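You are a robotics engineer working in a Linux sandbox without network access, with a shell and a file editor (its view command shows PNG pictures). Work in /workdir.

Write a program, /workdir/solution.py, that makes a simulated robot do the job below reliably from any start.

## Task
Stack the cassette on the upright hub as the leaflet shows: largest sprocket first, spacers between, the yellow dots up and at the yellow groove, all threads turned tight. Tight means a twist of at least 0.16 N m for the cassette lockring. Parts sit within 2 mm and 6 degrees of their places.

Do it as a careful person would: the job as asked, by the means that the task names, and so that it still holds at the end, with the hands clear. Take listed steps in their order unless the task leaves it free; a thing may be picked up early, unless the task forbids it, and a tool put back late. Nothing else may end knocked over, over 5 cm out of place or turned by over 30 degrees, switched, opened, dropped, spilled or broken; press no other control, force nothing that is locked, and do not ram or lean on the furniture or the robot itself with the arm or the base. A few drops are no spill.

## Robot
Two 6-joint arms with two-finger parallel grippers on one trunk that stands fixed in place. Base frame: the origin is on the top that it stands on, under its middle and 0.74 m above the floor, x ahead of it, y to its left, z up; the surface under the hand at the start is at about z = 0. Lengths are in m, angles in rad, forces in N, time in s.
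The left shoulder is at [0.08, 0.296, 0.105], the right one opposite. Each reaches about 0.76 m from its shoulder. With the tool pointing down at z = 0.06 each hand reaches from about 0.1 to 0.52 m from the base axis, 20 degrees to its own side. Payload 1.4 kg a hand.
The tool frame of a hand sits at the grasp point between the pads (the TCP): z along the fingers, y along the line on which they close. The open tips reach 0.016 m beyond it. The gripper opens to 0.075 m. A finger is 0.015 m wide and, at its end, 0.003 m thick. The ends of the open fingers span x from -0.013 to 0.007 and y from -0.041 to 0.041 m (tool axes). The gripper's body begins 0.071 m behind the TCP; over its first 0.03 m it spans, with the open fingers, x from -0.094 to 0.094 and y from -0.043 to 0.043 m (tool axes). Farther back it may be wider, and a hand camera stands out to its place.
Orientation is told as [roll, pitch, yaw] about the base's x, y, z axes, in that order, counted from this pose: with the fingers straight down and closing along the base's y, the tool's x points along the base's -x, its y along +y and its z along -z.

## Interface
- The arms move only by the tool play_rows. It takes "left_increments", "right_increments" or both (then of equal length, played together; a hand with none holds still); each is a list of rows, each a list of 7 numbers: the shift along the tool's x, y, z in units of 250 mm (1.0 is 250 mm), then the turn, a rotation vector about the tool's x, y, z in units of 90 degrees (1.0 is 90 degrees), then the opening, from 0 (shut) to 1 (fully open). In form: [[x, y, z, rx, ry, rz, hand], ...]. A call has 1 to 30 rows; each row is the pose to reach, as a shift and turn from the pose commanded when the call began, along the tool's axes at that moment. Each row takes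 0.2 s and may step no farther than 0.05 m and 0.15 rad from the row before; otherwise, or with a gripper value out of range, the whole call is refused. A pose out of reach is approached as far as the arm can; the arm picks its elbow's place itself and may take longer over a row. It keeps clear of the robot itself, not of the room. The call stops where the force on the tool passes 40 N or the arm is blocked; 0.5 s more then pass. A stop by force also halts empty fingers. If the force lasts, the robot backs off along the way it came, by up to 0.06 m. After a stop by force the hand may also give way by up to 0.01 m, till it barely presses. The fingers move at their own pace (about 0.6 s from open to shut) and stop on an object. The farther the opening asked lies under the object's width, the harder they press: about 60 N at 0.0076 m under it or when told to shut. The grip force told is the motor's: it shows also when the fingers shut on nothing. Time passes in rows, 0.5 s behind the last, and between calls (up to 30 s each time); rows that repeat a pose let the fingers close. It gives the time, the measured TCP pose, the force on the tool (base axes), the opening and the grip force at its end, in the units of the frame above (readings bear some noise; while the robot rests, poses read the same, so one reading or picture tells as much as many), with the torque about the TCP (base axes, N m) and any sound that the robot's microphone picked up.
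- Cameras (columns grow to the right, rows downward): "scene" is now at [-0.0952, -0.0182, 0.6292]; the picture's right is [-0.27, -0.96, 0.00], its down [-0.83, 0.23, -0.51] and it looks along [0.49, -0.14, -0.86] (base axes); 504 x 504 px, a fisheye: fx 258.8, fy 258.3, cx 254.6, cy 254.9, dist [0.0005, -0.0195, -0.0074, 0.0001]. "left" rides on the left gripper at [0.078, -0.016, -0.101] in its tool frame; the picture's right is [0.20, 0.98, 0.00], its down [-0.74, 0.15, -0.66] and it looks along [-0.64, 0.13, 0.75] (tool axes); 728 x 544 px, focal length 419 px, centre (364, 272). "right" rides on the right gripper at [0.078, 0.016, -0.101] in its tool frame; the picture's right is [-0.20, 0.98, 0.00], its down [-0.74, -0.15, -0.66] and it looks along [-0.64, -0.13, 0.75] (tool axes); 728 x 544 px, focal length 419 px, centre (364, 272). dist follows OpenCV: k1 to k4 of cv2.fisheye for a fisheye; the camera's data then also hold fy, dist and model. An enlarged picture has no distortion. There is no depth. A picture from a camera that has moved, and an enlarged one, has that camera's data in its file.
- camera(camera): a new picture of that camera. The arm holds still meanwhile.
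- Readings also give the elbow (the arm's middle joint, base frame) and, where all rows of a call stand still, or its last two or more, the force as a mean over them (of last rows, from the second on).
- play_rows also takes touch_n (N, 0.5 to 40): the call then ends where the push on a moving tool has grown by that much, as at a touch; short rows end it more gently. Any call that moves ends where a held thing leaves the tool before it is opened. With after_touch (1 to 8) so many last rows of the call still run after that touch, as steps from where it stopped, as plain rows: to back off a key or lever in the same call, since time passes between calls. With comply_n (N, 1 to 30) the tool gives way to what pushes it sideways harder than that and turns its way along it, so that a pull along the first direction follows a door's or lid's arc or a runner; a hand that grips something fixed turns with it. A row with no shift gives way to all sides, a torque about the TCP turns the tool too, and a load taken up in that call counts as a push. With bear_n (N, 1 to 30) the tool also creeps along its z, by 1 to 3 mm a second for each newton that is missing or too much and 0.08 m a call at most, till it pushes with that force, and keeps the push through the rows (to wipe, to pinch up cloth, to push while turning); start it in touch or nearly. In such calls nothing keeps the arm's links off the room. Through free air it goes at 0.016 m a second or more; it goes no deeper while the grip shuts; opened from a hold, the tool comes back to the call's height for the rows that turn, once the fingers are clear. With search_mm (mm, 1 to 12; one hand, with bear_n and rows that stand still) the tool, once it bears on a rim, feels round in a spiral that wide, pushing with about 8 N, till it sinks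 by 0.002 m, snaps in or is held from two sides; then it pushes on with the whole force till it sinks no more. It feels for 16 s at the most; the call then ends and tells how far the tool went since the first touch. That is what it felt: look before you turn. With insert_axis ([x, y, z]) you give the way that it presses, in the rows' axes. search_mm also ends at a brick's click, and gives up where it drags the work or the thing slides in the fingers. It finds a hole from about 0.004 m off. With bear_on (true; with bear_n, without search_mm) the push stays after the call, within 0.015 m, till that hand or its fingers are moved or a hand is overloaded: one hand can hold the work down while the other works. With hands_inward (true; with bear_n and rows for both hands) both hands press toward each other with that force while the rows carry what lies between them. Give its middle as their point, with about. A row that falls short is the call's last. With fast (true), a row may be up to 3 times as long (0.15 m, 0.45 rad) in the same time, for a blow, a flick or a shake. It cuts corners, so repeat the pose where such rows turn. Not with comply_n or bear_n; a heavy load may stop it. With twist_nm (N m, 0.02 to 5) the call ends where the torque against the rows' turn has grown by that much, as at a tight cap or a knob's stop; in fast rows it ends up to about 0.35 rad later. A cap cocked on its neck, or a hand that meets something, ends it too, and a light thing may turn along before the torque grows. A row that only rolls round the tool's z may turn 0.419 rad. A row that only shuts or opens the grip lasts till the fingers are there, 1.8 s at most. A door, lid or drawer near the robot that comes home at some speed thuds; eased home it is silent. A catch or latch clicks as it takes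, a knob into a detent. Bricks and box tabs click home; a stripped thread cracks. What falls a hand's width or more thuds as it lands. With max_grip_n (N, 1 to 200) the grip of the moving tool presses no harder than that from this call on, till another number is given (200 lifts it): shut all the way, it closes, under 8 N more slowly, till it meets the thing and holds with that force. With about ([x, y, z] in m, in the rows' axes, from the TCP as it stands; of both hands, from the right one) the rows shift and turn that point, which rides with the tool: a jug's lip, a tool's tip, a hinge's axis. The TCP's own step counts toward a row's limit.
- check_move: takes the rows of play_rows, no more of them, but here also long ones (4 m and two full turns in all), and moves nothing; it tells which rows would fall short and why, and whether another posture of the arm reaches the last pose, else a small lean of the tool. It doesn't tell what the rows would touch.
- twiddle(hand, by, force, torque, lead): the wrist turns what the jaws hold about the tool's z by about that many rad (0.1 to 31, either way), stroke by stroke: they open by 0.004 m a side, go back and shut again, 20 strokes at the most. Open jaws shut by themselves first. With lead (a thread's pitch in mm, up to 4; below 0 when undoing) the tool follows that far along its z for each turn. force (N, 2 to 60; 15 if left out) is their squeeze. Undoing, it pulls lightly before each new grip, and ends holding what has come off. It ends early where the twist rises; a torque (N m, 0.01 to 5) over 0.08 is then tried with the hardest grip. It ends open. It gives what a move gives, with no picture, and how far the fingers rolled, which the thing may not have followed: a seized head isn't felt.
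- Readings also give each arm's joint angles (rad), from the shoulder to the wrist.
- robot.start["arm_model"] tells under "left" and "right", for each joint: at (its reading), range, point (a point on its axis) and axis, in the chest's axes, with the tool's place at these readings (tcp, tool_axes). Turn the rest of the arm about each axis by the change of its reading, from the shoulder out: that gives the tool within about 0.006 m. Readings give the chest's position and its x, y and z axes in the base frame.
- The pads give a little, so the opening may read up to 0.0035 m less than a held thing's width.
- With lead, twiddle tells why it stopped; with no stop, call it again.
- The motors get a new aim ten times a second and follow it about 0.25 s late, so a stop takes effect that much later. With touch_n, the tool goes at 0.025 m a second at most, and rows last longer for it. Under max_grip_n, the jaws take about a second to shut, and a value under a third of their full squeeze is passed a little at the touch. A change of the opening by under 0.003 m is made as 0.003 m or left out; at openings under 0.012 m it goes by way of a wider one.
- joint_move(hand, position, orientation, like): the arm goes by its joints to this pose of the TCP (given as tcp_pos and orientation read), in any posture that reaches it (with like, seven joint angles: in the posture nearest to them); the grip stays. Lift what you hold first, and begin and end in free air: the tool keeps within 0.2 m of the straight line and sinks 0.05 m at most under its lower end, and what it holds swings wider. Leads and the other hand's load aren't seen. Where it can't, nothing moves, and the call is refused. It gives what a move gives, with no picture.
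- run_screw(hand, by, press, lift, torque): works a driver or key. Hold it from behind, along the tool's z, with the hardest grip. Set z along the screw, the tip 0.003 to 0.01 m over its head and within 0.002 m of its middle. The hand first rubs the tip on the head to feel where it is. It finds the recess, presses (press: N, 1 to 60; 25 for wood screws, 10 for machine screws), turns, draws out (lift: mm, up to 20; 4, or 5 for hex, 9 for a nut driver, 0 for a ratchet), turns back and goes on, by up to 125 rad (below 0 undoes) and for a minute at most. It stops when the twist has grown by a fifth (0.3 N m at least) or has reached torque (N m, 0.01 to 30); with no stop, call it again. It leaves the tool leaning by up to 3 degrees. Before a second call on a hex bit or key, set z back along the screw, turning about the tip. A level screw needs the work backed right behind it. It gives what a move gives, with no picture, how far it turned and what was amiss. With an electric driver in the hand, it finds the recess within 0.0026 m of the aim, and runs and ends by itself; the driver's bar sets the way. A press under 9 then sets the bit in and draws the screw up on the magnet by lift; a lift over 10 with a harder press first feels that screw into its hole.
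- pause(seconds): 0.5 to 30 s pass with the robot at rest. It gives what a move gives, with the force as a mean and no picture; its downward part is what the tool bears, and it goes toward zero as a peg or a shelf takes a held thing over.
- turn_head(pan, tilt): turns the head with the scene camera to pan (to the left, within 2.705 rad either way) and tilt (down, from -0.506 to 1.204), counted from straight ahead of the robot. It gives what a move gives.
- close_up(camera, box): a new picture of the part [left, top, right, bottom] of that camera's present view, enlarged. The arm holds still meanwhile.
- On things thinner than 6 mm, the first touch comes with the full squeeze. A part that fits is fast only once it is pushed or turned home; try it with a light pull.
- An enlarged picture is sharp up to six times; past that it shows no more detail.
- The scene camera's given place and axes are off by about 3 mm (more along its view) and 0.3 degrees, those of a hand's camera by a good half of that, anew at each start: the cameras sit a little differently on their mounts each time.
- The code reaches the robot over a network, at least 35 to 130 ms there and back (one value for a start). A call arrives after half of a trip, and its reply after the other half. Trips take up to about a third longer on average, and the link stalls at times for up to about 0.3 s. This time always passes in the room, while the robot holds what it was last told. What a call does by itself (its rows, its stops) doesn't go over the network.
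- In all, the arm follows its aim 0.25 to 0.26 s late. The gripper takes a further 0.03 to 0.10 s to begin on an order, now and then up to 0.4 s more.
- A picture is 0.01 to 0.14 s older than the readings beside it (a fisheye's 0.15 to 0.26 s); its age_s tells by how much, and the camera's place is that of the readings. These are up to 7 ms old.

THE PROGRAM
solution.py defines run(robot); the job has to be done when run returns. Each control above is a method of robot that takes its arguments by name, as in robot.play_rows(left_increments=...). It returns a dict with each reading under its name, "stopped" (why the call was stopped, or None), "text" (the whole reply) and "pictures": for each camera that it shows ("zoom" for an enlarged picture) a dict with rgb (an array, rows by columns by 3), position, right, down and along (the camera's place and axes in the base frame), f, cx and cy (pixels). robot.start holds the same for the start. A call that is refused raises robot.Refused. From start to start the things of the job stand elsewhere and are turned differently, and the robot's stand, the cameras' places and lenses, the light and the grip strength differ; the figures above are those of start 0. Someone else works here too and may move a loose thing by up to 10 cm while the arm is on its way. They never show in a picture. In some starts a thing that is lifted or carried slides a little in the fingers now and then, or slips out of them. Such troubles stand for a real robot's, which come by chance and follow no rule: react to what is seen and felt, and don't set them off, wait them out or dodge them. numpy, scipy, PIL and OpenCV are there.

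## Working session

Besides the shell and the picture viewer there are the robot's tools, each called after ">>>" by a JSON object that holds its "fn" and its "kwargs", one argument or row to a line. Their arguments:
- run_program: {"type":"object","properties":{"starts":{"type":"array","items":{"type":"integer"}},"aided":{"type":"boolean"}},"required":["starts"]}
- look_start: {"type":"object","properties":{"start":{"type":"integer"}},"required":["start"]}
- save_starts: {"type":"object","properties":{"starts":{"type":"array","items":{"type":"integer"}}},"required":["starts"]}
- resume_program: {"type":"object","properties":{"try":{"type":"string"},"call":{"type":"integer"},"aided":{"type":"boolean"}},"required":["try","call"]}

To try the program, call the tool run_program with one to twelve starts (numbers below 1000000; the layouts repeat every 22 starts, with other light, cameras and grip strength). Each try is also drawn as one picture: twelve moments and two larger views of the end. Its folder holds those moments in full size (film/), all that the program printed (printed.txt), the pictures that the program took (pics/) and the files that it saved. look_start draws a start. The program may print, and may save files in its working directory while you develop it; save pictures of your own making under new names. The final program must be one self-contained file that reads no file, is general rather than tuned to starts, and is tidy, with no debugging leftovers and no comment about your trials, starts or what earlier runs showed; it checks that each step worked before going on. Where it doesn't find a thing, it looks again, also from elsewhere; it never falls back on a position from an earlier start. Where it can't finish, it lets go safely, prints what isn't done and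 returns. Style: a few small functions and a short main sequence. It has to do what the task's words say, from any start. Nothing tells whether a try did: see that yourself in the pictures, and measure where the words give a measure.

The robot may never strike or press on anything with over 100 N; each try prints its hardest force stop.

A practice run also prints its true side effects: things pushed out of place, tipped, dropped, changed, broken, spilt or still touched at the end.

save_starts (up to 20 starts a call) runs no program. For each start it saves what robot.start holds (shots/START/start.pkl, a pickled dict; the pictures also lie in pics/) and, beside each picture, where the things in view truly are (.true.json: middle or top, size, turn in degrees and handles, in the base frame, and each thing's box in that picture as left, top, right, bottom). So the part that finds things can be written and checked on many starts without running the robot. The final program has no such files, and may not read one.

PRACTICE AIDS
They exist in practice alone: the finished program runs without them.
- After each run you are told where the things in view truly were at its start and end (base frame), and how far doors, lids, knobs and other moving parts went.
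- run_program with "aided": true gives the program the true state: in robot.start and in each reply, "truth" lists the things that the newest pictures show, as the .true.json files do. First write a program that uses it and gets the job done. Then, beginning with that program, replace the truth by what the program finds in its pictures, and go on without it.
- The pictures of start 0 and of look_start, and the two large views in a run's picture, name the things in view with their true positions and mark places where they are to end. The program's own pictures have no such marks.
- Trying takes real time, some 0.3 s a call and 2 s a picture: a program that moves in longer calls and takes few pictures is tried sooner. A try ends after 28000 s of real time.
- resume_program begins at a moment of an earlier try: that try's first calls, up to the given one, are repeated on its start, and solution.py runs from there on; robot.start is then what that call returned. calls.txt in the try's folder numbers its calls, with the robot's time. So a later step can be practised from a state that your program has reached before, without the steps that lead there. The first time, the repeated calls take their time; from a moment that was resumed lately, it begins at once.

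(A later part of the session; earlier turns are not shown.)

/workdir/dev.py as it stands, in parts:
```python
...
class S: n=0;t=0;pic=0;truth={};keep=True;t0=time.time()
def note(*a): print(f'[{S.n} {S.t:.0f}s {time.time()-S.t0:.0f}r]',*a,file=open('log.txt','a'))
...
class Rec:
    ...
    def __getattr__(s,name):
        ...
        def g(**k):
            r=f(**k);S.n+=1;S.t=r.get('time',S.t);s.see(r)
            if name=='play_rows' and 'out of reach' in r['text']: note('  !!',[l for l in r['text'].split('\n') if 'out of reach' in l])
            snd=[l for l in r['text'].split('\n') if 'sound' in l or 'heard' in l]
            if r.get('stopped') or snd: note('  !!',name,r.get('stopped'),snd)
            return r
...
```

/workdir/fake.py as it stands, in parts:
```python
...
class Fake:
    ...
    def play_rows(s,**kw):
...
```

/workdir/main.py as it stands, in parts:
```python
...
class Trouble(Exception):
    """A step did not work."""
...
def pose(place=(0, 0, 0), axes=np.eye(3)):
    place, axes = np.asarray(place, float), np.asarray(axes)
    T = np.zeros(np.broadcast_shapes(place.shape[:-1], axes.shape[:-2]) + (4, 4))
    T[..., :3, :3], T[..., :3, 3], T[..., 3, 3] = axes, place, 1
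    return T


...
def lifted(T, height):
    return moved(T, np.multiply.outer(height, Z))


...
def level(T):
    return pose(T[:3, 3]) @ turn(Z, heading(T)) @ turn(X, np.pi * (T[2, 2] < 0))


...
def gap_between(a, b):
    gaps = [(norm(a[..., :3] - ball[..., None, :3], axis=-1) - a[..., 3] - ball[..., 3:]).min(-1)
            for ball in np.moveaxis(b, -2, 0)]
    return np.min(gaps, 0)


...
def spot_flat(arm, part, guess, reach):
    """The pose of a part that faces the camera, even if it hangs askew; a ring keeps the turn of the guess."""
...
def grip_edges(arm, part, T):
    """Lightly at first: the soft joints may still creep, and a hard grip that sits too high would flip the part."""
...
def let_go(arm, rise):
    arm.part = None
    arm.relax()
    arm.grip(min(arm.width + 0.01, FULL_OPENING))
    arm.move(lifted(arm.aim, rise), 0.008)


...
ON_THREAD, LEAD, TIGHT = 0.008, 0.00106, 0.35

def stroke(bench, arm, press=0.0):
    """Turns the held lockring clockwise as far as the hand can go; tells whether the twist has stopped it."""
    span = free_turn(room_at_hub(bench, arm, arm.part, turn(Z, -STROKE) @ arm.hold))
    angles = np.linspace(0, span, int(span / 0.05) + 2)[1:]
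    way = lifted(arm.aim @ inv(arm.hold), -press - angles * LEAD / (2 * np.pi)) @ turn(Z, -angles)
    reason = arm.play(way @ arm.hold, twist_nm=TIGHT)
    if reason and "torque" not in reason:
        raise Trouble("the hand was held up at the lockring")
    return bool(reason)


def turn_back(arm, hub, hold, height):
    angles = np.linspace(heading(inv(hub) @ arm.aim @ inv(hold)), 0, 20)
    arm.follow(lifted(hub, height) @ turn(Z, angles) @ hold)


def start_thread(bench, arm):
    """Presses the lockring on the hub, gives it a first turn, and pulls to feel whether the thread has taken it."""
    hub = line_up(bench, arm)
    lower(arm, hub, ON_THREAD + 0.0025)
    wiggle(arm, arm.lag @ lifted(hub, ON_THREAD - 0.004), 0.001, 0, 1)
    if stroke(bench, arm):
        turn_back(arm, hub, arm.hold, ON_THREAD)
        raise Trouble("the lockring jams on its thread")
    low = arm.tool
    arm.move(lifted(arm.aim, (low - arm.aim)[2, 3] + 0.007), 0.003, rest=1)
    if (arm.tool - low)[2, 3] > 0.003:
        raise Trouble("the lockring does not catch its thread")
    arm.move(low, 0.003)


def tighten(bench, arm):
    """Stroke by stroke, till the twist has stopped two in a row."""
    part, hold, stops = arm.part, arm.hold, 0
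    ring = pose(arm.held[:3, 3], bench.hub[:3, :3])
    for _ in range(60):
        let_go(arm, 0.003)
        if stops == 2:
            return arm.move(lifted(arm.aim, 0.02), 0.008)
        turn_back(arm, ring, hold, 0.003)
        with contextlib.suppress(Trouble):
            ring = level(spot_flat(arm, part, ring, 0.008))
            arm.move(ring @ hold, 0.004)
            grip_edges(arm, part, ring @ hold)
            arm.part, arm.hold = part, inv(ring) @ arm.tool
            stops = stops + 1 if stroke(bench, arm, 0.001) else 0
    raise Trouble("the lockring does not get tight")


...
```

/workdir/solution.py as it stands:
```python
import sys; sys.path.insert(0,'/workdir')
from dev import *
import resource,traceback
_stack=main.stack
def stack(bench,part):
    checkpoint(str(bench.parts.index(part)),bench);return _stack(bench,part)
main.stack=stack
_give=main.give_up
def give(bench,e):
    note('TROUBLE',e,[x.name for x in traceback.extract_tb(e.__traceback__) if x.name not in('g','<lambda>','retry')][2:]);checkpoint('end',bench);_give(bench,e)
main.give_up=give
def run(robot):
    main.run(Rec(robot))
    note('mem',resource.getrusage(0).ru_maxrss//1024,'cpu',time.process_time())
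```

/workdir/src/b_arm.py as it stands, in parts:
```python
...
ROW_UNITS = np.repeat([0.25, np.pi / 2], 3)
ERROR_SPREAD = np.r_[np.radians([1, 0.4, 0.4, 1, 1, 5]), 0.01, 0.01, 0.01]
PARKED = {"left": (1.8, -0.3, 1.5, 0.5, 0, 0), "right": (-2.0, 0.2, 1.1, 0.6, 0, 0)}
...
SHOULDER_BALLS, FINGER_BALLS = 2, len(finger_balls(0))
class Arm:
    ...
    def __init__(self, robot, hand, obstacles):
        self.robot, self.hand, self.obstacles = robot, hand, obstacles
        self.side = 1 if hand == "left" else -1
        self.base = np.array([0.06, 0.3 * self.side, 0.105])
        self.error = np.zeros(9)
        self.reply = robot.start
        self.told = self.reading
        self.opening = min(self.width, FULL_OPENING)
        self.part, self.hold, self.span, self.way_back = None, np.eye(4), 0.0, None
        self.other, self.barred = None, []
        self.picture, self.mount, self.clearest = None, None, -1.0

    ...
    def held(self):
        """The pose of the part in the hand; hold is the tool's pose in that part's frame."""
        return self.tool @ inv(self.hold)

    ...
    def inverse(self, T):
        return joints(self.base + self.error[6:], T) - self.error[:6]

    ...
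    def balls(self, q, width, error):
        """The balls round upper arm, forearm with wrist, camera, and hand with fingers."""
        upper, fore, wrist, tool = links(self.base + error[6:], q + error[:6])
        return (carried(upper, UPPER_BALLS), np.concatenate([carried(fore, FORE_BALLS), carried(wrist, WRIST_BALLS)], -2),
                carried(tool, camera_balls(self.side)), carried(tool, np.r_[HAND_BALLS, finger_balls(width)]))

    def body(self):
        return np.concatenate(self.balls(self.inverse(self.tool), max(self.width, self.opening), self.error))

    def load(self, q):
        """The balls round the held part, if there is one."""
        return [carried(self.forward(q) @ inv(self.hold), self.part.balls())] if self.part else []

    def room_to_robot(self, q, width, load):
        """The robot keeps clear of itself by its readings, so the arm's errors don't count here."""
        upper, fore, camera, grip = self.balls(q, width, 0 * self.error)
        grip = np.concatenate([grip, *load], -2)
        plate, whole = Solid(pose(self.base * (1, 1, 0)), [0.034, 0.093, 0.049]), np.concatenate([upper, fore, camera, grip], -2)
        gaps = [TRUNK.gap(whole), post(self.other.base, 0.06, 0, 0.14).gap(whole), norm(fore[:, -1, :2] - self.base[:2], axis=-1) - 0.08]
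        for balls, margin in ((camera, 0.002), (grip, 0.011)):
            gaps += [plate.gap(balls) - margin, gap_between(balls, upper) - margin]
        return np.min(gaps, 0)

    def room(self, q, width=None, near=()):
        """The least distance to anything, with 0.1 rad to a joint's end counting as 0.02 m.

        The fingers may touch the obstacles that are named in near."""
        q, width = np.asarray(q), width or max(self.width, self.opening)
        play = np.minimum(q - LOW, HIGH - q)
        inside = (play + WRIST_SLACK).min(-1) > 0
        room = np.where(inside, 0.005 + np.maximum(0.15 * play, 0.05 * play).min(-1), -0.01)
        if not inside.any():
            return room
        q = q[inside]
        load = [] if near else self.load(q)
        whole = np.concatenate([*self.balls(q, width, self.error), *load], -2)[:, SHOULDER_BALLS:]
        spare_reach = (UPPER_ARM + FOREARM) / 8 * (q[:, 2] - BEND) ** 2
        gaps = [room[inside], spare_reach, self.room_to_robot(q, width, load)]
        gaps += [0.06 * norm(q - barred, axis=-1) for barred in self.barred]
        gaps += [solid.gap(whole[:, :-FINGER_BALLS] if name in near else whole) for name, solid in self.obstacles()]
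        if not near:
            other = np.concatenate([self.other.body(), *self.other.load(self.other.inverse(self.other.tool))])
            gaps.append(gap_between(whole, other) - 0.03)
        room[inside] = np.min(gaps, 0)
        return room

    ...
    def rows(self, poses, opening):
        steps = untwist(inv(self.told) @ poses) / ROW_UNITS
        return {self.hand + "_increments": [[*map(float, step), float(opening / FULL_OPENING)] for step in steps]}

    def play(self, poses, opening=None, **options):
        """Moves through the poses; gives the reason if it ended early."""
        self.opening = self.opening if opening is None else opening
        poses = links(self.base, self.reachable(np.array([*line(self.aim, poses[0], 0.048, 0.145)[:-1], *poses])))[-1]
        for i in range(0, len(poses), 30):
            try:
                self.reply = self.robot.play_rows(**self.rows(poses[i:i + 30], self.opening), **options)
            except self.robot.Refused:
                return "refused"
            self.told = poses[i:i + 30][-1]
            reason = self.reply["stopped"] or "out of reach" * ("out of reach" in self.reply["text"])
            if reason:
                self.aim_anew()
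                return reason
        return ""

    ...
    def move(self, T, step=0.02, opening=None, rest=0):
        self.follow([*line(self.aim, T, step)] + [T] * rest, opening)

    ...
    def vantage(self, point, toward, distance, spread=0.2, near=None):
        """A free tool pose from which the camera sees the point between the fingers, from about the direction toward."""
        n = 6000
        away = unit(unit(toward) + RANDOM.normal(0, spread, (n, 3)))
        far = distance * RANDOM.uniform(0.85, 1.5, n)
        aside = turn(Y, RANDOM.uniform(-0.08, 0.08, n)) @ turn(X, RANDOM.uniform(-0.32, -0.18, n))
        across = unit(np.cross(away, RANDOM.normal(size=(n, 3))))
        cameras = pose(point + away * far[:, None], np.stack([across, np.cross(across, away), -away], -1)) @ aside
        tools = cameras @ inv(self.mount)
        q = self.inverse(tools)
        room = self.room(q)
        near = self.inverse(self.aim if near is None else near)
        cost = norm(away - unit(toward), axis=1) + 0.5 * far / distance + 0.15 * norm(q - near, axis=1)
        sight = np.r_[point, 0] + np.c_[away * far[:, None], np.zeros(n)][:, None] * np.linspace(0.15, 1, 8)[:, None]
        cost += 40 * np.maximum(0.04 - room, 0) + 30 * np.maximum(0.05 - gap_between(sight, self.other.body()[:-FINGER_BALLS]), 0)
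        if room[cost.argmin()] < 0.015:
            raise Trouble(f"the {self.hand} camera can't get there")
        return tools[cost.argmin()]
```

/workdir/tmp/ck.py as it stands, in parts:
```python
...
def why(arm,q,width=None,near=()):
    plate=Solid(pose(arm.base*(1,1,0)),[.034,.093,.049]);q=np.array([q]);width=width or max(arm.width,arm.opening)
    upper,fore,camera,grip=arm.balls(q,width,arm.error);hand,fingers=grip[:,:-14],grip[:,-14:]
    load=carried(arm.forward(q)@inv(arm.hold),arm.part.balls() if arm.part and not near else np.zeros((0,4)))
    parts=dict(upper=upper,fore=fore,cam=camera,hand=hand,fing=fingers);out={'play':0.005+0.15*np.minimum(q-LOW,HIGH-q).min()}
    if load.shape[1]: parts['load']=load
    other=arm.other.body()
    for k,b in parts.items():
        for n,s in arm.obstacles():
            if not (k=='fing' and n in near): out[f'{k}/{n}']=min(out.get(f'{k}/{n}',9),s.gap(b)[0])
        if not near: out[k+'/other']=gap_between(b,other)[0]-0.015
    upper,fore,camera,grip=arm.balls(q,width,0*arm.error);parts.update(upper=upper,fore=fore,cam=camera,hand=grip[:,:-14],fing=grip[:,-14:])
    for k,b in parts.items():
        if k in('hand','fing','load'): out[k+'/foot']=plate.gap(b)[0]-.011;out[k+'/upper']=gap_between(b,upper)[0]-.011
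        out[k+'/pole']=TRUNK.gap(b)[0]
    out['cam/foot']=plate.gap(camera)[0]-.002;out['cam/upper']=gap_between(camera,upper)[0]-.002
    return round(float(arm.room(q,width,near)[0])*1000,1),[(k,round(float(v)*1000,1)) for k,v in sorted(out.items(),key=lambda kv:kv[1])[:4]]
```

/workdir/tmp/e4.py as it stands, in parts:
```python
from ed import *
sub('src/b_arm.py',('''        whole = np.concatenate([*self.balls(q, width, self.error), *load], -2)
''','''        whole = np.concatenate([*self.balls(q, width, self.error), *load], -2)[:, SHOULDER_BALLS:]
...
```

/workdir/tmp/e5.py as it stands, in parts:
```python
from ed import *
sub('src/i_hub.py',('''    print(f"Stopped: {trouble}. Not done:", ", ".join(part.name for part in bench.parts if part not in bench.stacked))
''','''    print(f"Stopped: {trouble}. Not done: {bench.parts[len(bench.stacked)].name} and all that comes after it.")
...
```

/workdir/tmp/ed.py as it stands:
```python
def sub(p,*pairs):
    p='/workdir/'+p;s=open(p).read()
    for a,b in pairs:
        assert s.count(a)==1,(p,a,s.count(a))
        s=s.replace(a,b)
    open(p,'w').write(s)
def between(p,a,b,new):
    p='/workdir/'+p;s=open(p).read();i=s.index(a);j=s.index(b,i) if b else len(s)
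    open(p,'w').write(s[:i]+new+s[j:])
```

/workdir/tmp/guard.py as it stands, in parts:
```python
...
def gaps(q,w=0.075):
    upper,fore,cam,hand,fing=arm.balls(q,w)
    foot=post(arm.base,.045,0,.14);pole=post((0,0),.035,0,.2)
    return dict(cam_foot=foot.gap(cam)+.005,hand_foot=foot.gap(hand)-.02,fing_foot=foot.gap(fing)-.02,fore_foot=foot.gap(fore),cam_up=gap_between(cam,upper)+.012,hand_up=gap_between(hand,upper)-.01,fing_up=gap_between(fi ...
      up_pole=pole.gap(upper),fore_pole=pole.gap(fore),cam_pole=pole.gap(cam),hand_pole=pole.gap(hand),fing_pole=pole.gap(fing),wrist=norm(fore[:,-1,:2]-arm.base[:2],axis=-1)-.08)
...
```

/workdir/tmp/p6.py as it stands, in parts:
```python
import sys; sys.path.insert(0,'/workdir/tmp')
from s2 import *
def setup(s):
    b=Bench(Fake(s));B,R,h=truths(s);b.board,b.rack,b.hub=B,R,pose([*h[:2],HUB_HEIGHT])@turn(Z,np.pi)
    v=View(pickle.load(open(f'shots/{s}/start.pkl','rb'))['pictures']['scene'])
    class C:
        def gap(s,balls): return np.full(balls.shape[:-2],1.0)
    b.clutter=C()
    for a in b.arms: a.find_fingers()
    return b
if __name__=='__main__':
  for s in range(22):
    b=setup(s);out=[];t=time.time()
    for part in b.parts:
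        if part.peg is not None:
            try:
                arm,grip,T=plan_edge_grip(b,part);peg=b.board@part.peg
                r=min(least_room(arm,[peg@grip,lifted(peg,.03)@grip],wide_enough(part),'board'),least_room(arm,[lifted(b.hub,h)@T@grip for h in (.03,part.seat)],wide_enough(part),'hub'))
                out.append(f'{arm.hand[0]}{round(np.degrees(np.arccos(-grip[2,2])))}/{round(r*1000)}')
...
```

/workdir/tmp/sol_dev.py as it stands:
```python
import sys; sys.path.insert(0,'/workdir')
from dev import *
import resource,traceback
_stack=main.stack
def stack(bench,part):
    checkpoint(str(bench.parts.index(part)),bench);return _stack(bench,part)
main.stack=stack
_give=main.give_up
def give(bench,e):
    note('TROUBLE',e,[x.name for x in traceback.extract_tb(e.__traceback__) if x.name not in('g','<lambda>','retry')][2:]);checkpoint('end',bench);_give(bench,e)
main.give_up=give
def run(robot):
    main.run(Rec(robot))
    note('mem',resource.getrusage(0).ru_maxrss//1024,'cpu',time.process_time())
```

```bash
cd /workdir && python3 - <<'E'
import sys; sys.path.insert(0,'tmp')
from ed import *
sub('src/b_arm.py',("""    def body(self):
        return np.concatenate(self.balls(self.inverse(self.tool), max(self.width, self.opening), self.error))
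""","""    def body(self, error):
        return np.concatenate(self.balls(self.inverse(self.tool), max(self.width, self.opening), error))
"""),
("""        if not near:
            other = np.concatenate([self.other.body(), *self.other.load(self.other.inverse(self.other.tool))])
            gaps.append(gap_between(whole, other) - 0.015)
""","""        if not near:
            other, as_read = self.other, np.concatenate(self.balls(q, width, NO_ERROR), -2)
            gaps.append(gap_between(whole, np.concatenate([other.body(other.error), *other.load(other.inverse(other.tool))])) - 0.015)
            gaps.append(gap_between(as_read, other.body(NO_ERROR)) - 0.005)
"""),
("self.balls(q, width, 0 * self.error)","self.balls(q, width, NO_ERROR)"),
("        self.error = np.zeros(9)\n","        self.error = NO_ERROR\n"),
("ERROR_SPREAD = np.r_[","NO_ERROR, ERROR_SPREAD = np.zeros(9), np.r_["),
("self.other.body()[:-FINGER_BALLS]","self.other.body(self.other.error)[:-FINGER_BALLS]"),
("""            try:
                self.reply = self.robot.play_rows(**self.rows(poses[i:i + 30], self.opening), **options)
            except self.robot.Refused:
                return "refused"
            self.told = poses[i:i + 30][-1]
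            reason = self.reply["stopped"] or "out of reach" * ("out of reach" in self.reply["text"])
""","""            try:
                self.reply = self.robot.play_rows(**self.rows(poses[i:i + 30], self.opening), **options)
                reason = self.reply["stopped"] or "out of reach" * ("out of reach" in self.reply["text"])
            except self.robot.Refused:
                self.reply, reason = self.robot.pause(seconds=0.5), "refused"
            self.told = poses[i:i + 30][-1]
"""))
sub('src/i_hub.py',("def stroke(bench, arm, press=0.0):","def stroke(bench, arm):"),
("-press - angles * LEAD","-angles * LEAD"),
('''    """Stroke by stroke, till the twist has stopped two in a row."""
    part, hold, stops = arm.part, arm.hold, 0
''','''    """Stroke by stroke, till the twist has stopped two in a row; the fingers grip high, clear of the sprocket below."""
    part, hold, stops = arm.part, lifted(arm.hold, 0.0018), 0
'''),
("stroke(bench, arm, 0.001)","stroke(bench, arm)"))
E
sed -i 's/arm.other.body()/arm.other.body(arm.other.error)/' tmp/ck.py; python3 build.py; sed -n '/^def stroke/,/^def turn_back/p;/^def tighten/,/^# ---/p' main.py; grep -h "start_thread right\|start_thread left" -A6 runs/080_start50[0-5]/log.txt | grep "grip_edges\|spot_flat" | cut -c1-150
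```

```text
def stroke(bench, arm, press=0.0):
    """Turns the held lockring clockwise as far as the hand can go; tells whether the twist has stopped it."""
    span = free_turn(room_at_hub(bench, arm, arm.part, turn(Z, -STROKE) @ arm.hold))
    angles = np.linspace(0, span, int(span / 0.05) + 2)[1:]
    way = lifted(arm.aim @ inv(arm.hold), -press - angles * LEAD / (2 * np.pi)) @ turn(Z, -angles)
    reason = arm.play(way @ arm.hold, twist_nm=TIGHT)
    if reason and "torque" not in reason:
        raise Trouble("the hand was held up at the lockring")
    return bool(reason)


def turn_back(arm, hub, hold, height):
def tighten(bench, arm):
    """Stroke by stroke, till the twist has stopped two in a row."""
    part, hold, stops = arm.part, arm.hold, 0
    ring = pose(arm.held[:3, 3], bench.hub[:3, :3])
    for _ in range(60):
        let_go(arm, 0.003)
        if stops == 2:
            return arm.move(lifted(arm.aim, 0.02), 0.008)
        turn_back(arm, ring, hold, 0.003)
        with contextlib.suppress(Trouble):
            ring = level(spot_flat(arm, part, ring, 0.008))
            arm.move(ring @ hold, 0.004)
            grip_edges(arm, part, ring @ hold)
            arm.part, arm.hold = part, inv(ring) @ arm.tool
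            stops = stops + 1 if stroke(bench, arm, 0.001) else 0
    raise Trouble("the lockring does not get tight")


# ---------------------------------------------------------------- a part that has gone astray
[743 1462s 2956r] f125 spot_flat share 0.59 off [ 0.3 -2.2  0.4] [-0.3  0.3  4.3] at [ 256.4 -428.5  167.8]
[751 1470s 2964r] grip_edges right P [ 254.6 -427.7  181.4] lag [0.2 0.6 0.1] [-0.1 -0.  -0. ] F [-0.1, -3.1, 2.0] w 38.6 49.1
[758 1486s 2991r] f126 spot_flat share 0.65 off [ 0.1 -0.6 -0.1] [-0.4  0.3 -0.3] at [ 256.4 -427.9  167.7]
[735 1433s 3391r] f121 spot_flat share 0.66 off [ 1.7 -2.5  0.3] [-0.7 -0.2  2.2] at [309.6  19.8 170.4]
[745 1442s 3406r] grip_edges right P [310.5  15.  183.6] lag [ 0.2 -0.1 -0.1] [-0.  0.  0.] F [-0.3, 1.0, 2.1] w 38.5 50.3
[752 1457s 3432r] f122 spot_flat share 0.69 off [-0.7  0.  -0.5] [-0.8 -0.2 -0.4] at [310.3  19.8 169.9]
[748 1419s 3335r] f127 spot_flat share 0.64 off [-1.1 -0.7  0.9] [-0.9 -0.1 -2. ] at [ 309.6 -188.   169. ]
[752 1422s 3342r] grip_edges right P [ 307.9 -189.2  182.5] lag [-0.2  0.5 -0. ] [-0.  -0.   0.1] F [0.5, -0.4, 1.0] w 38.6 49.5
[759 1438s 3369r] f128 spot_flat share 0.66 off [ 0.   0.2 -0.5] [-1.  -0.2 -3.5] at [ 309.6 -188.2  168.5]
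[654 1285s 3087r] f109 spot_flat share 0.66 off [ 0.7 -1.2  0.1] [-0.9 -0.4 -3.9] at [314.8 -87.5 168.9]
[660 1291s 3094r] grip_edges right P [315.1 -91.2 182.6] lag [0. 0. 0.] [-0. -0.  0.] F [-0.2, 0.0, 0.4] w 38.5 55.3
[667 1308s 3118r] f110 spot_flat share 0.68 off [-0.  -0.4 -0.6] [-1.1 -0.3  4.1] at [314.8 -87.1 168.3]
[704 1472s 3432r] f115 spot_flat share 0.6 off [ 0.8  0.7 -0.8] [-0.7 -0.4  0.6] at [308.9  17.6 168.5]
[713 1481s 3446r] grip_edges right P [308.   14.6 182. ] lag [-0.3  0.4  0.1] [0. 0. 0.] F [0.7, 1.6, 1.4] w 38.6 52.3
[720 1497s 3471r] f116 spot_flat share 0.6 off [ 0.6 -0.3 -0.1] [-0.8 -0.4 -1. ] at [308.2  17.9 168.5]
[705 1393s 2823r] f119 spot_flat share 0.69 off [-0.1 -0.3 -0.1] [-1.2 -0.4  0.1] at [306.4 -89.4 168.5]
[709 1397s 2829r] grip_edges right P [305.9 -91.3 182.6] lag [-0. -0. -0.] [-0.  0.  0.] F [2.0, 0.4, 1.9] w 38.6 50.5
[716 1414s 2857r] f120 spot_flat share 0.7 off [-0.3  0.1 -0.6] [-1.2 -0.4  3.1] at [306.7 -89.4 168. ]Traceback (most recent call last):
  File "<stdin>", line 3, in <module>
  File "/workdir/tmp/ed.py", line 4, in sub
    assert s.count(a)==1,(p,a,s.count(a))
           ^^^^^^^^^^^^^
AssertionError: ('/workdir/src/b_arm.py', '        if not near:\n            other = np.concatenate([self.other.body(), *self.other.load(self.other.inverse(self.other.tool))])\n            gaps.append(gap_between(whole, other) - 0.015)\n', 0)
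```

```bash
cd /workdir && python3 - <<'E'
import sys; sys.path.insert(0,'tmp')
from ed import *
sub('src/b_arm.py',("""    def body(self):
        return np.concatenate(self.balls(self.inverse(self.tool), max(self.width, self.opening), self.error))
""","""    def body(self, error):
        return np.concatenate(self.balls(self.inverse(self.tool), max(self.width, self.opening), error))
"""),
("""        if not near:
            other = np.concatenate([self.other.body(), *self.other.load(self.other.inverse(self.other.tool))])
            gaps.append(gap_between(whole, other) - 0.03)
""","""        if not near:
            other, as_read = self.other, np.concatenate(self.balls(q, width, NO_ERROR), -2)
            gaps.append(gap_between(whole, np.concatenate([other.body(other.error), *other.load(other.inverse(other.tool))])) - 0.015)
            gaps.append(gap_between(as_read, other.body(NO_ERROR)) - 0.005)
"""),
("self.balls(q, width, 0 * self.error)","self.balls(q, width, NO_ERROR)"),
("        self.error = np.zeros(9)\n","        self.error = NO_ERROR\n"),
("ERROR_SPREAD = np.r_[","NO_ERROR, ERROR_SPREAD = np.zeros(9), np.r_["),
("self.other.body()[:-FINGER_BALLS]","self.other.body(self.other.error)[:-FINGER_BALLS]"),
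("""            try:
                self.reply = self.robot.play_rows(**self.rows(poses[i:i + 30], self.opening), **options)
            except self.robot.Refused:
                return "refused"
            self.told = poses[i:i + 30][-1]
            reason = self.reply["stopped"] or "out of reach" * ("out of reach" in self.reply["text"])
""","""            try:
                self.reply = self.robot.play_rows(**self.rows(poses[i:i + 30], self.opening), **options)
                reason = self.reply["stopped"] or "out of reach" * ("out of reach" in self.reply["text"])
            except self.robot.Refused:
                self.reply, reason = self.robot.pause(seconds=0.5), "refused"
            self.told = poses[i:i + 30][-1]
"""))
sub('src/i_hub.py',("def stroke(bench, arm, press=0.0):","def stroke(bench, arm):"),
("-press - angles * LEAD","-angles * LEAD"))
between('src/i_hub.py','def tighten(',None,'''def tighten(bench, arm):
    """Stroke by stroke, till the twist has stopped two in a row; the fingers grip high, clear of the sprocket below."""
    part, hold, stops = arm.part, lifted(arm.hold, 0.0018), 0
    ring = pose(arm.held[:3, 3], bench.hub[:3, :3])
    for _ in range(60):
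        with contextlib.suppress(Trouble):
            let_go(arm, 0.003)
            if stops == 2:
                return arm.move(lifted(arm.aim, 0.02), 0.008)
            turn_back(arm, ring, hold, 0.003)
            ring = level(spot_flat(arm, part, ring, 0.008))
            arm.move(ring @ hold, 0.004)
            grip_edges(arm, part, ring @ hold)
            arm.part, arm.hold, arm.barred = part, inv(ring) @ arm.tool, []
            stops = stops + 1 if stroke(bench, arm) else 0
    raise Trouble("the lockring does not get tight")
''')
sub('dev.py',("            r=f(**k);S.n+=1;","""            try: r=f(**k)
            except s.Refused as e: note('  !! REFUSED',name,str(e)[:200]);raise
            S.n+=1;"""))
E
python3 build.py; grep -n "\.body(" main.py | cut -c1-170; cat fake.py | head -50; cat tmp/dry.py | head -40
```

```text
286:            gaps.append(gap_between(whole, np.concatenate([other.body(other.error), *other.load(other.inverse(other.tool))])) - 0.015)
287:            gaps.append(gap_between(as_read, other.body(NO_ERROR)) - 0.005)
442:        cost += 40 * np.maximum(0.04 - room, 0) + 30 * np.maximum(0.05 - gap_between(sight, self.other.body(self.other.error)[:-FINGER_BALLS]), 0)
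import sys; sys.path.insert(0,'/workdir')
from main import *
import pickle,time
np.set_printoptions(precision=3,suppress=True,linewidth=200)
class Fake:
    def __init__(s,n):
        s.start=pickle.load(open(f'/workdir/shots/{n}/start.pkl','rb'));s.r=dict(s.start);s.rows=0
    def camera(s,camera):
        p=s.start['pictures'].get(camera)
        return dict(s.r,pictures={camera:p})
    def play_rows(s,**kw):
        for h in ('left','right'):
            if h+'_increments' in kw:
                rows=np.array(kw[h+'_increments']);s.rows+=len(rows)
                T0=pose(s.r[h+'_tcp_pos'],Rotation.from_euler('xyz',s.r[h+'_orientation']).as_matrix())@DOWN
                Ts=np.concatenate([T0[None],T0@twist(rows[:,:6]*ROW_UNITS)]);st=untwist(inv(Ts[:-1])@Ts[1:])
                assert norm(st[:,:3],axis=1).max()<0.05 and norm(st[:,3:],axis=1).max()<0.15
                T=Ts[-1]@DOWN;s.r=dict(s.r);s.r[h+'_tcp_pos']=T[:3,3];s.r[h+'_orientation']=Rotation.from_matrix(T[:3,:3]).as_euler('xyz');s.r[h+'_gripper_width']=rows[-1,6]*0.075;s.r['stopped']=None
        return s.r
"""dry run of the motion planning: python3 tmp/dry.py j4deg layouts..."""
import sys; sys.path.insert(0,'/workdir/tmp')
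from p6 import *
import main,traceback,glob,os
class Dummy:
    def __init__(s,*a): s.place=pose([0,0,.6]);s.picture=None
    def find(s,mark,model,guess,*a,**k): return Fit(guess,0.9,np.eye(6)*1e8) 
    def at_height(s,T,h): return T
    def fit(s,model,T,*a): return Fit(T,0.9,np.eye(6)*1e8)
def home(b):
    for a in b.arms: a.barred=[]
    for a in b.arms:
        a.part=None;a.told=links(a.base,np.array(PARKED[a.hand]))[-1];T=a.told@DOWN
        b.robot.r[a.hand+'_tcp_pos']=T[:3,3];b.robot.r[a.hand+'_orientation']=Rotation.from_matrix(T[:3,:3]).as_euler('xyz')
    for a in b.arms: a.reply=b.robot.r
def prep(s,j4):
    f=sorted(glob.glob(f'/workdir/runs/*_start{s}/ck_0.pkl'))
    b=setup(s);b.robot.r['text']=''
    if f:
        try: o=pickle.load(open(f[-1],'rb'))[2];b.clutter=o.clutter
        except Exception: pass
    for a in b.arms: a.error[3]=np.radians(j4)
    home(b)
    return b
if __name__=='__main__':
  j4=float(sys.argv[1]);out=[]
  main.Arm.look=lambda *a,**k:Dummy();main.Bench.look=lambda *a,**k:Dummy()
  main.seen_pinch=lambda arm,looks,*a:(out.append('H') if len(looks)==1 else 0,arm.hold)[1]
  main.is_seated=lambda b,p:True
  main.by_dot=lambda v,p,T,*a:T
  main.find_loose=lambda *a:None
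  _ho=main.hand_over
  main.hand_over=lambda *a:(out.append('@'),_ho(*a))[1]
  main.feel_rim=lambda *a:0.0016
  main.retry=lambda n,step,rec:step()
  _rise=main.rise_from_rack
  def rise(arm):
    T=arm.tool;_rise(arm);out.append(f'({1000*arm.room(arm.inverse(arm.tool)):.0f},{np.degrees(norm(untwist(inv(T)@arm.tool)[3:])):.0f})' if arm.part.teeth>=32 else '')
  main.rise_from_rack=rise
  _roll=main.roll_in_slot
```

```bash
cd /workdir && (timeout 300 python3 tmp/dry.py 0 4 2>&1 | tail -4 | cut -c1-200 &  timeout 300 python3 tmp/dry.py 0 16 2>&1 | tail -4 | cut -c1-200; wait); cp main.py tmp/main_081.py; cp tmp/sol_dev.py solution.py
```

```text
4  ~~~~~~(21,5)l r ~(23,5)l r ~l r ~l r l r l r l r r r r r r lock r 110 lean25 rows 3846 74s
16  (21,3)r r (26,2)r r r r r r ~~l r ~~l r ~~lH r r r r r r lock r 100 lean25 rows 3658 87s
```

```bash
cd /workdir && cat tmp/drops2.py; cat tmp/t_steep.py; cat > tmp/v_steep.py <<'E'
from drops2 import *
E
cd tmp && python3 -c "
from drops2 import *
print([n for n in dir() if n in ('cases','CASES','load')])"
```

```text
import sys; sys.path.insert(0,'/workdir')
import main,pickle,glob,json,re,ast
from main import *
np.set_printoptions(precision=2,suppress=True,linewidth=200)
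def load(f):
    p=json.load(open(f));p['rgb']=cv2.imread(f[:-4]+'png')[...,::-1].copy();return p
def search(run,call):
    """bench, head views and hand views of the search that ended at that call"""
    d=f'/workdir/runs/{run}';n,p,b,ex=pickle.load(open(f'{d}/ck_l{call}.pkl','rb'))
    for x,q in zip(b.parts,cassette()): x.model,x.mark,x.rim=q.model,q.mark,q.rim
    calls=[(int(l.split()[0]),l.split()[3]) for l in open(f'{d}/calls.txt') if l.split()[3] in('camera','close_up')]
    fs=[f for f in sorted(glob.glob(f'{d}/pics/*.json'),key=lambda f:int(f.split('/')[-1].split('_')[0])) if 'true' not in f and '/000_' not in f]
    assert len(fs)==len(calls),(len(fs),len(calls))
    seq=[(k,f) for (c,k),f in zip(calls,fs) if c<=call];hand=[]
    while seq[-1][0]=='camera': hand.insert(0,seq.pop()[1])
    head=[View(load(f)) for _,f in seq[-21:]];hands=[]
    for f in hand:
        p=load(f);arm=b.arms['right' in f];cam=camera_pose(p);nominal=inv(arm.mount)
        reading=cam@inv(camera_pose(arm.picture))@arm_read(arm,run)
        hands.append(View(p,arm.corrected(reading)@arm.mount))
    return b,head,hands
def arm_read(arm,run):
    s=arm.side;M=pose((0.078,-0.016*s,-0.101),arm.mount[:3,:3]);return camera_pose(arm.picture)@inv(M)
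CASES=[('079_start463',98,36,[0.28,0.045,0.063],123),('079_start466',154,36,[0.384,-0.039,0.065],120),('079_start467',419,32,[0.414,0.091,0.042],142),('079_start470',95,36,[0.42,0.146,0.067],116),('079_start472',96,36,[0.33,0.03,0.051],138)]
if __name__=='__main__':
    rows=[]
    for run,call,teeth,c,tilt in CASES:
        b,head,hands=search(run,call);c=np.array(c);row=[]
        v=min(head,key=lambda v:norm(v.pixels(c[None])[0]-252))
        for v in [v]+hands+hands[:1]*(4-len(hands)):
            u=v.pixels(c[None])[0];s=int(0.22*v.scale(pose(c)))
            row.append(cv2.resize(cv2.getRectSubPix(v.picture['rgb'],(s,s),tuple(map(float,u.clip(0,540))))[...,::-1].copy(),(260,260),interpolation=cv2.INTER_AREA))
        rows.append(np.hstack(row))
    cv2.imwrite('/workdir/tmp/a.png',np.vstack(rows))
from drops2 import *
import time
def resting_poses(part, place):
    count = np.arange(int(sys.argv[2]))
    tilts = 1.4 * (count / len(count)) ** 0.6
    return lifted(pose(place*(1,1,0)), part.radius * np.sin(tilts)+0.004) @ twist(np.c_[0 * polar(1, tilts), polar(tilts, 2.4 * count)])
def likely_poses(view, part, place, step):
    span, eye = np.arange(-64, 64) * SEARCH_CELL, view.place[:3, 3]
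    shifts = np.stack(np.meshgrid(span, span, 0, indexing="ij"), -1)[:, :, 0]
    spots, around = view.pixels(place + shifts), np.arange(0, 2 * np.pi, 0.002 / part.radius)
    shade = sample(view.tint("light" if part.teeth else part.model[0][0]), spots)[..., 0]
    ripple = shade - ndimage.gaussian_filter(shade, 2)
    spectrum = fft.fft2(view.shows(spots) * ripple / (ndimage.gaussian_filter(abs(ripple), 2) + 0.015))
    near = abs(shifts).max(-1) < step*0.55
    poses=resting_poses(part, place)
    poses=poses[abs((poses[:,:3,2]*unit(eye-place)).sum(1))>0.35]
    for T in poses:
        sight, rim = apply(T, polar(0.96 * part.radius - 0.0005, around)) - eye, np.zeros(shade.shape, np.complex64)
        cells = np.rint((eye + sight * (place[2]-eye[2]) / sight[:, 2:] - place)[:, :2] / SEARCH_CELL).astype(int)
        np.add.at(rim, tuple(cells.T % len(span)), np.exp(-1j * part.teeth * (around - np.pi / 2)))
        match = fft.ifft2(spectrum * fft.fft2(rim).conj()) * near
        cell = best(abs(match) if part.teeth else match.real)
        yield abs(match[cell])/len(around), moved(T, shifts[cell] * (eye[2] - T[2, 3]) / (eye[2]-place[2])) @ turn(Z, np.angle(match[cell]) / max(part.teeth, 1))
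step=float(sys.argv[1])
for run,call,teeth,c,tilt in CASES:
    b,head,hands=search(run,call);c=np.array(c);part=b.parts[2*TEETH.index(teeth)]
    for i,v in enumerate([min(head,key=lambda v:norm(v.pixels(c[None])[0]-252))]+hands[:2]):
        t0=time.time();G=np.stack(grid(np.arange(0.1,0.6,step),np.arange(-0.68,0.56,step),0.5*part.radius),-1);G=G[norm((G-c)[:,:2],axis=1)<0.1]
        found=sorted((x for p in G for x in likely_poses(v,part,p,step)),key=lambda x:-x[0]);t1=time.time()
        rank=[k for k,(s,T) in enumerate(found[:300]) if norm(T[:3,3]-c)<0.02 and abs(np.degrees(np.arccos(T[2,2]))-180+tilt)<10][:1]
        fits=[v.find(part.rim,part.rim,T,0.004,[0.006]*3+[0.08,0.08,0.02]) for _,T in found[:3]];f=best_fit(fits)
        print(run[-3:],i,'top',round(found[0][0],2),'true rank',rank,[round(found[k][0],2) for k in rank],'share',round(f.share,2),((f.place[:3,3]-c)*1000).round(),round(np.degrees(np.arccos(f.place[2,2]))),180-tilt,round(t1-t0,1))
['CASES', 'load']
```

```bash
cd /workdir/tmp && python3 drops2.py
```

```text
(no output)
```

View /workdir/tmp/a.png

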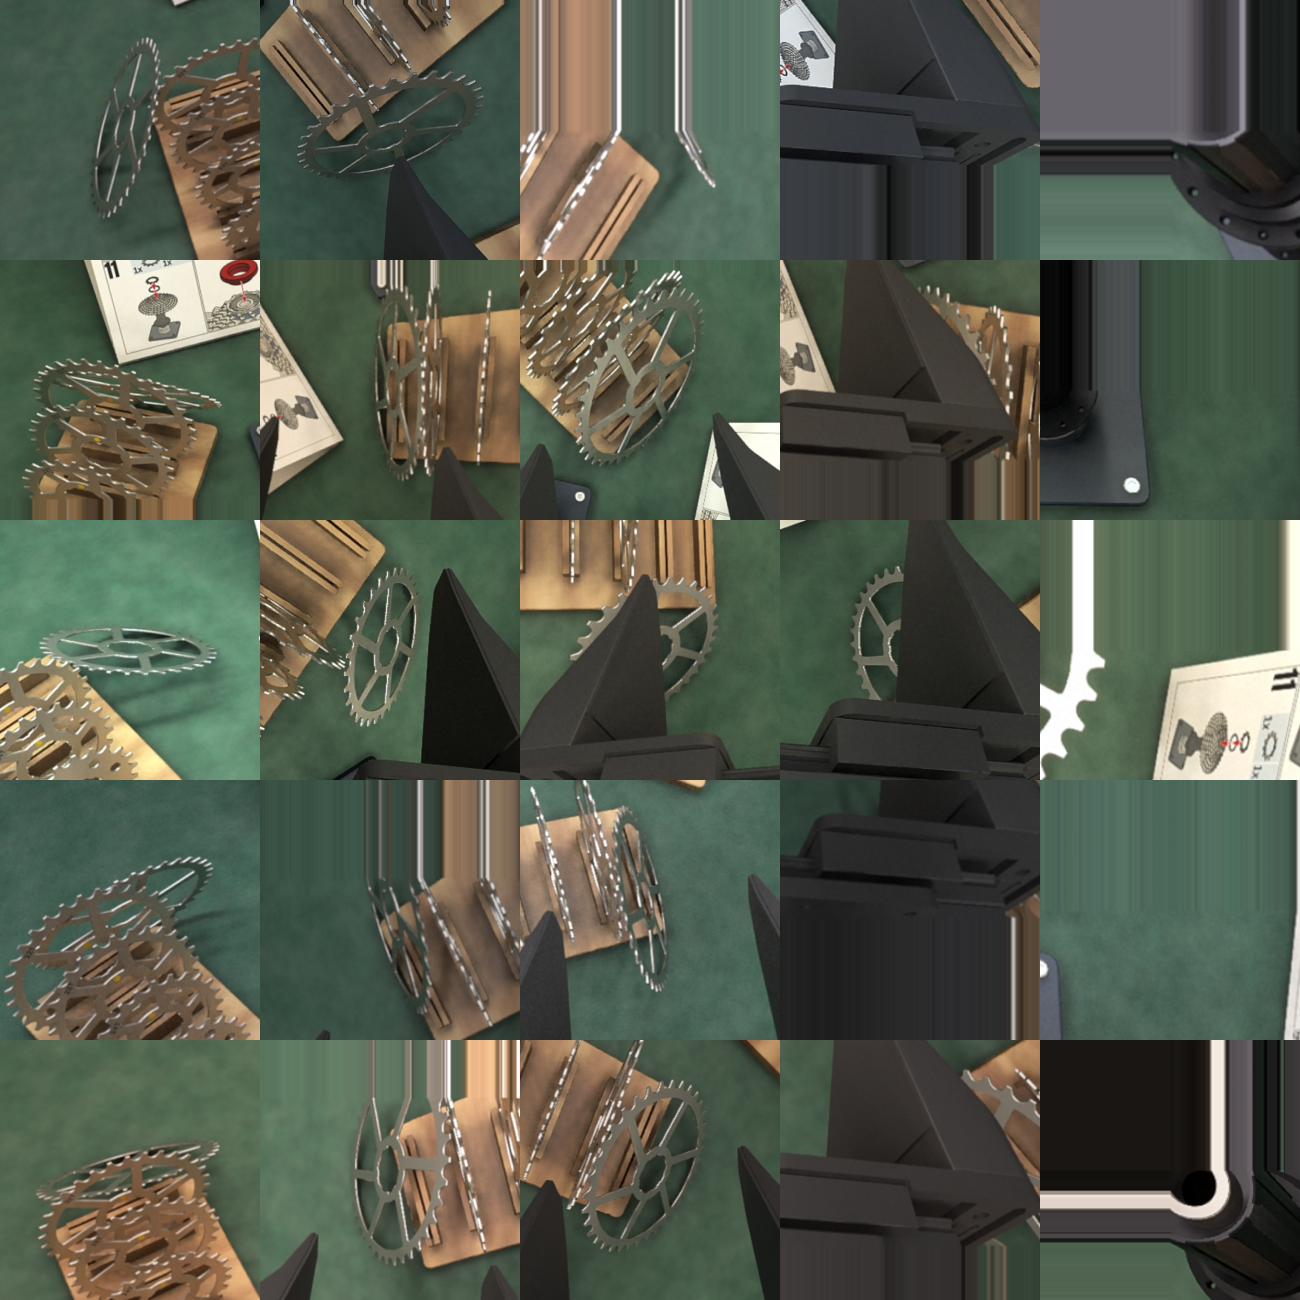

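```bash
cd /workdir && grep -B16 -A16 "not seen in its place" runs/080_start511/log.txt | cut -c1-150 | grep -v best_sight; echo; grep -B12 -A12 "11 tooth sprocket does not" runs/080_start509/log.txt | cut -c1-170; echo; grep -B5 -A12 "meet the robot" runs/080_start502/log.txt | cut -c1-170| grep -v best_sight
```

```text
[472 977s 1765r] CHECKPOINT 14 call 472
[472 977s 1765r] plan the 14 tooth sprocket right lean 25 head -103 turn 0 0.1
[474 983s 1774r] f083 spot_flat share 0.14 off [-15.6  -3.2  19.6] [-0.5  1.3 10. ] at [ 232.9 -235.2   44.2]
[474 983s 1774r] f084 <genexpr> share 0.16 off [-16.   -2.5  20.3] [ 1.1  1.5 10.4] at [ 233.5 -235.9   44.9]
[474 983s 1774r] f085 <genexpr> share 0.11 off [ 0.9  1.7 -1.1] [22.2  3.1  0.7] at [ 217.1 -241.9   23.9]
[474 983s 1775r] f086 <genexpr> share 0.27 off [-22.1   0.8  -6.7] [25.  10.3 -0.9] at [ 240.9 -240.    24.3]
[474 983s 1775r] f087 <genexpr> share 0.16 off [-20.1   0.1  13.1] [ 1.2  6.9 -5.5] at [ 234.3 -236.4   41.6]
[474 983s 1775r] f088 <genexpr> share 0.16 off [-24.1  -7.1   3.2] [ 2.2 -7.7 -6.6] at [ 236.6 -230.9   38.9]
[474 983s 1776r] f089 <genexpr> share 0.15 off [-13.3  -5.9  12.3] [ 2.5  6.5 -5. ] at [ 227.6 -234.7   40.1]
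[474 983s 1776r] f090 <genexpr> share 0.13 off [-18.4  -7.1   4.8] [ 1.   1.5 -0.1] at [ 233.7 -234.8   36.2]
[474 983s 1777r] f091 <genexpr> share 0.13 off [ -7.3 -10.8  16.8] [ 0.5  1.5 11.3] at [ 224.5 -232.8   43.5]
[474 983s 1777r] f092 <genexpr> share 0.15 off [-9.9 -6.  23.9] [ 5.8 -2.2 12.4] at [ 233.7 -242.3   45.7]
[474 983s 1777r] f093 <genexpr> share 0.14 off [-14.1  -7.5  23. ] [ 7.8  5.2 13.9] at [ 236.  -233.3   44.8]
[474 983s 1778r] f094 <genexpr> share 0.14 off [-5.7 -0.3 20.8] [ -7.7 -13.9   0.2] at [ 232.6 -238.1   40.1]
[474 983s 1778r] f095 <genexpr> share 0.17 off [-5.9 -5.3 31.3] [20.7  5.4 23.4] at [ 229.2 -229.6   53. ]
[474 983s 1778r] f096 <genexpr> share 0.13 off [-9.3  7.7  2.8] [17.1 26.4 -5.9] at [ 228.4 -245.2   28. ]
[474 983s 1778r]   ?? trouble ('the 14 tooth sprocket is not seen in its place',) ['spot_flat', 'hover_over', 'fetch_flat']
[503 1006s 1856r] loose None
[503 1006s 1856r] plan the 14 tooth sprocket right lean 25 head -77 turn 0 0.1
[506 1023s 1871r] f103 spot_flat share 0.82 off [ 1.8 -3.8 -1.7] [-0.6  0.3 -2.1] at [ 181.8 -313.6   23.3]
[506 1023s 1871r] f104 spot_flat share 0.67 off [-0.  -0.   0.3] [-0.  -0.1 -0. ] at [ 181.8 -313.6   23.6]
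[512 1030s 1883r] grip_edges right P [ 183.5 -315.4   35.6] lag [ 0.  0. -0.] [-0.  0.  0.] F [-0.5, -0.4, 0.7] w 59.7 58.1
[515 1035s 1895r] f105 line_up share 0.53 off [0.  1.1 0.4] [ 0.7 -0.5 -0.4] at [313.5 -94.5 185.4]
[515 1035s 1896r] f106 find_hub_again share 0.5 off [ 0.   1.9 -1.4] [-1.9 -0.   0.7] at [313.  -94.4 160.6]
[520 1043s 1908r]   wiggle 1 part [ 1.1 -0.2 -1.9] [-0.1 -0.4 -0. ] aim [ 0.3 -0.5 -0.9] [-0.3 -0.2  0.1] F [-2.4, -0.8, -1.6] w 59.7
[521 1046s 1924r]   wiggle 1 part [ 0.9 -0.3 -5.2] [-0.3 -0.3 -0.4] aim [ 0.3 -0.4 -5.8] [-0.3 -0.2  0.1] F [-0.8, -0.8, 1.5] w 59.7
[522 1048s 1959r]   wiggle 1 part [ 0.9 -0.4 -5.5] [-0.7 -0.2 -0.3] aim [ 0.3 -0.3 -9.2] [-0.3 -0.2  0.1] F [-0.6, -1.3, 1.3] w 59.7

[592 1225s 2810r] f101 spot_flat share 0.64 off [ 1.5  0.8 -0.1] [-0.1 -0.1  0.5] at [ 225.5 -347.2   22.9]
[592 1225s 2810r] f102 spot_flat share 0.6 off [-0.5 -0.3 -0.3] [ 0.  -0.2 -0. ] at [ 226.  -346.9   22.6]
[597 1231s 2818r] grip_edges right P [ 221.7 -350.6   36.4] lag [ 0. -0. -0.] [ 0.  0. -0.] F [-0.4, 1.0, 0.3] w 48.0 50.6
[600 1237s 2833r] f103 line_up share 0.56 off [0.2 0.4 0.7] [-0.7  0.4 -0.4] at [254.9 -33.3 187.8]
[600 1237s 2833r] f104 find_hub_again share 0.53 off [-0.5 -0.3 -0.3] [-0.5  0.3 -0.1] at [255.6 -32.6 161.7]
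[606 1246s 2847r] rim 0.7
[611 1252s 2858r]   wiggle 1 part [-0.9 -0.9  0.8] [-0.8  0.6 -0.4] aim [ 0.8 -0.1 -2.2] [-0.3  0.1 -0.2] F [0.3, 0.0, 3.1] w 48.0
[612 1255s 2863r]   wiggle 1 part [-1.6 -0.7  1.3] [-0.8  0.6 -0.4] aim [ 1.7  0.8 -2.4] [-0.3  0.1 -0.2] F [0.2, 1.8, 2.6] w 48.0
[613 1260s 2933r]   wiggle 2 part [-0.4 -0.4 -0.5] [-0.6  0.6 -0.3] aim [ 3.3  1.5 -1.9] [-0.3  0.1 -0.2] F [-1.0, -0.9, -1.1] w 48.0
[614 1266s 3076r]   wiggle 3 part [-0.6 -0.2 -0.5] [-0.8  1.1 -0.5] aim [ 3.7  2.  -3.7] [-0.3  0.1 -0.2] F [-0.1, -0.5, -0.8] w 48.0
[616 1276s 3265r]   wiggle 4 part [-0.9  0.1 -0.3] [-1.   1.1 -0.4] aim [ 4.2  2.2 -3.7] [-0.3  0.1 -0.2] F [1.9, 2.6, 2.8] w 48.0
[616 1276s 3265r] slip_on -> -0.3 depth -0.6
[616 1276s 3265r]   ?? trouble ('the 11 tooth sprocket does not go on the hub',) ['put_on_by_edge', 'put_on', 'stack', 'stack']
[619 1279s 3286r] f105 line_up share 0.56 off [0.3 0.2 0.1] [ 0.1 -0.2  0.1] at [255.4 -32.8 186. ]
[619 1279s 3287r] f106 find_hub_again share 0.59 off [-1.2  0.1 -0.7] [-0.5  1.4 -0.3] at [256.4 -33.1 161.3]
[625 1287s 3301r] rim 1.7
[630 1294s 3312r]   wiggle 1 part [-0.8 -0.6  1.8] [-0.4  0.7 -0.1] aim [ 0.7  0.3 -1.8] [-0.   0.3  0.1] F [0.0, -0.6, -0.1] w 48.0
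[631 1299s 3350r]   wiggle 2 part [-0.2 -0.7  0.3] [-0.1  0.5 -0.1] aim [ 1.5  0.9 -1. ] [-0.   0.3  0.1] F [1.1, 1.0, 0.2] w 48.0
[631 1299s 3350r] slip_on -> 0.3 depth 0.4
[634 1302s 3380r] let_go right P [253.5 -35.5 188.3] lag [1.4 0.4 0.1] [ 0.1 -0.1 -0.1] F [-0.1, -0.9, -1.5] w 57.9 0.0
[637 1310s 3392r] f107 is_seated share 0.64 off [-1. -0. -2.] [-0.3 -0.7 -0.1] at [256.1 -32.9 158.7]
[637 1310s 3392r] STACKED the 11 tooth sprocket [-0.  -0.  -0.7] [-0.3 -0.7 -0.1]
[637 1310s 3392r] CHECKPOINT 19 call 637
[637 1310s 3393r] plan the lockring right lean 25 head -50 turn -20 1.0
[639 1316s 3402r] f108 spot_flat share 0.91 off [ 0.  -2.7  0.1] [ 0.2  0.2 -3.2] at [ 222.9 -434.6   25.7]

[552 1099s 2018r] STACKED spacer 7 [-0.1 -0.2 -0.2] [0.2 0.3 0. ]
[552 1099s 2018r] CHECKPOINT 14 call 552
[552 1099s 2018r] plan the 14 tooth sprocket right lean 15 head -167 turn 0 0.1
[554 1104s 2025r] f093 spot_flat share 0.64 off [-1.  -4.1 -0.1] [-0.1 -0.3 -0.2] at [ 165.8 -361.1   24.6]
[554 1104s 2025r] f094 spot_flat share 0.63 off [-0.1 -0.  -0. ] [ 0.1 -0.2 -0.1] at [ 165.9 -361.1   24.6]
[555 1106s 2028r]   !! ["right hand out of reach, approached as far as the arm can: row 6 (row 6: the arm would meet the robot's body; short by 0.005 m and 0.0 rad)"]
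[556 1107s 2029r]   ?? trouble ('the right arm was held up',) ['follow', 'approach', 'fetch_flat']
[585 1122s 2103r] loose None
[585 1122s 2103r] plan the 14 tooth sprocket right lean 10 head -167 turn 0 0.1
[588 1138s 2117r] f101 spot_flat share 0.67 off [-0.9  1.5 -0.9] [-0.3 -0.3 -0.3] at [ 165.7 -360.8   24.1]
[588 1138s 2117r] f102 spot_flat share 0.67 off [ 0.  -0.   0.1] [ 0.2 -0.2 -0.1] at [ 165.6 -360.8   24.2]
[593 1144s 2125r] grip_edges right P [ 171.6 -358.8   36.8] lag [ 0.  0. -0.] [0. 0. 0.] F [0.2, -0.5, -0.7] w 59.3 48.0
```

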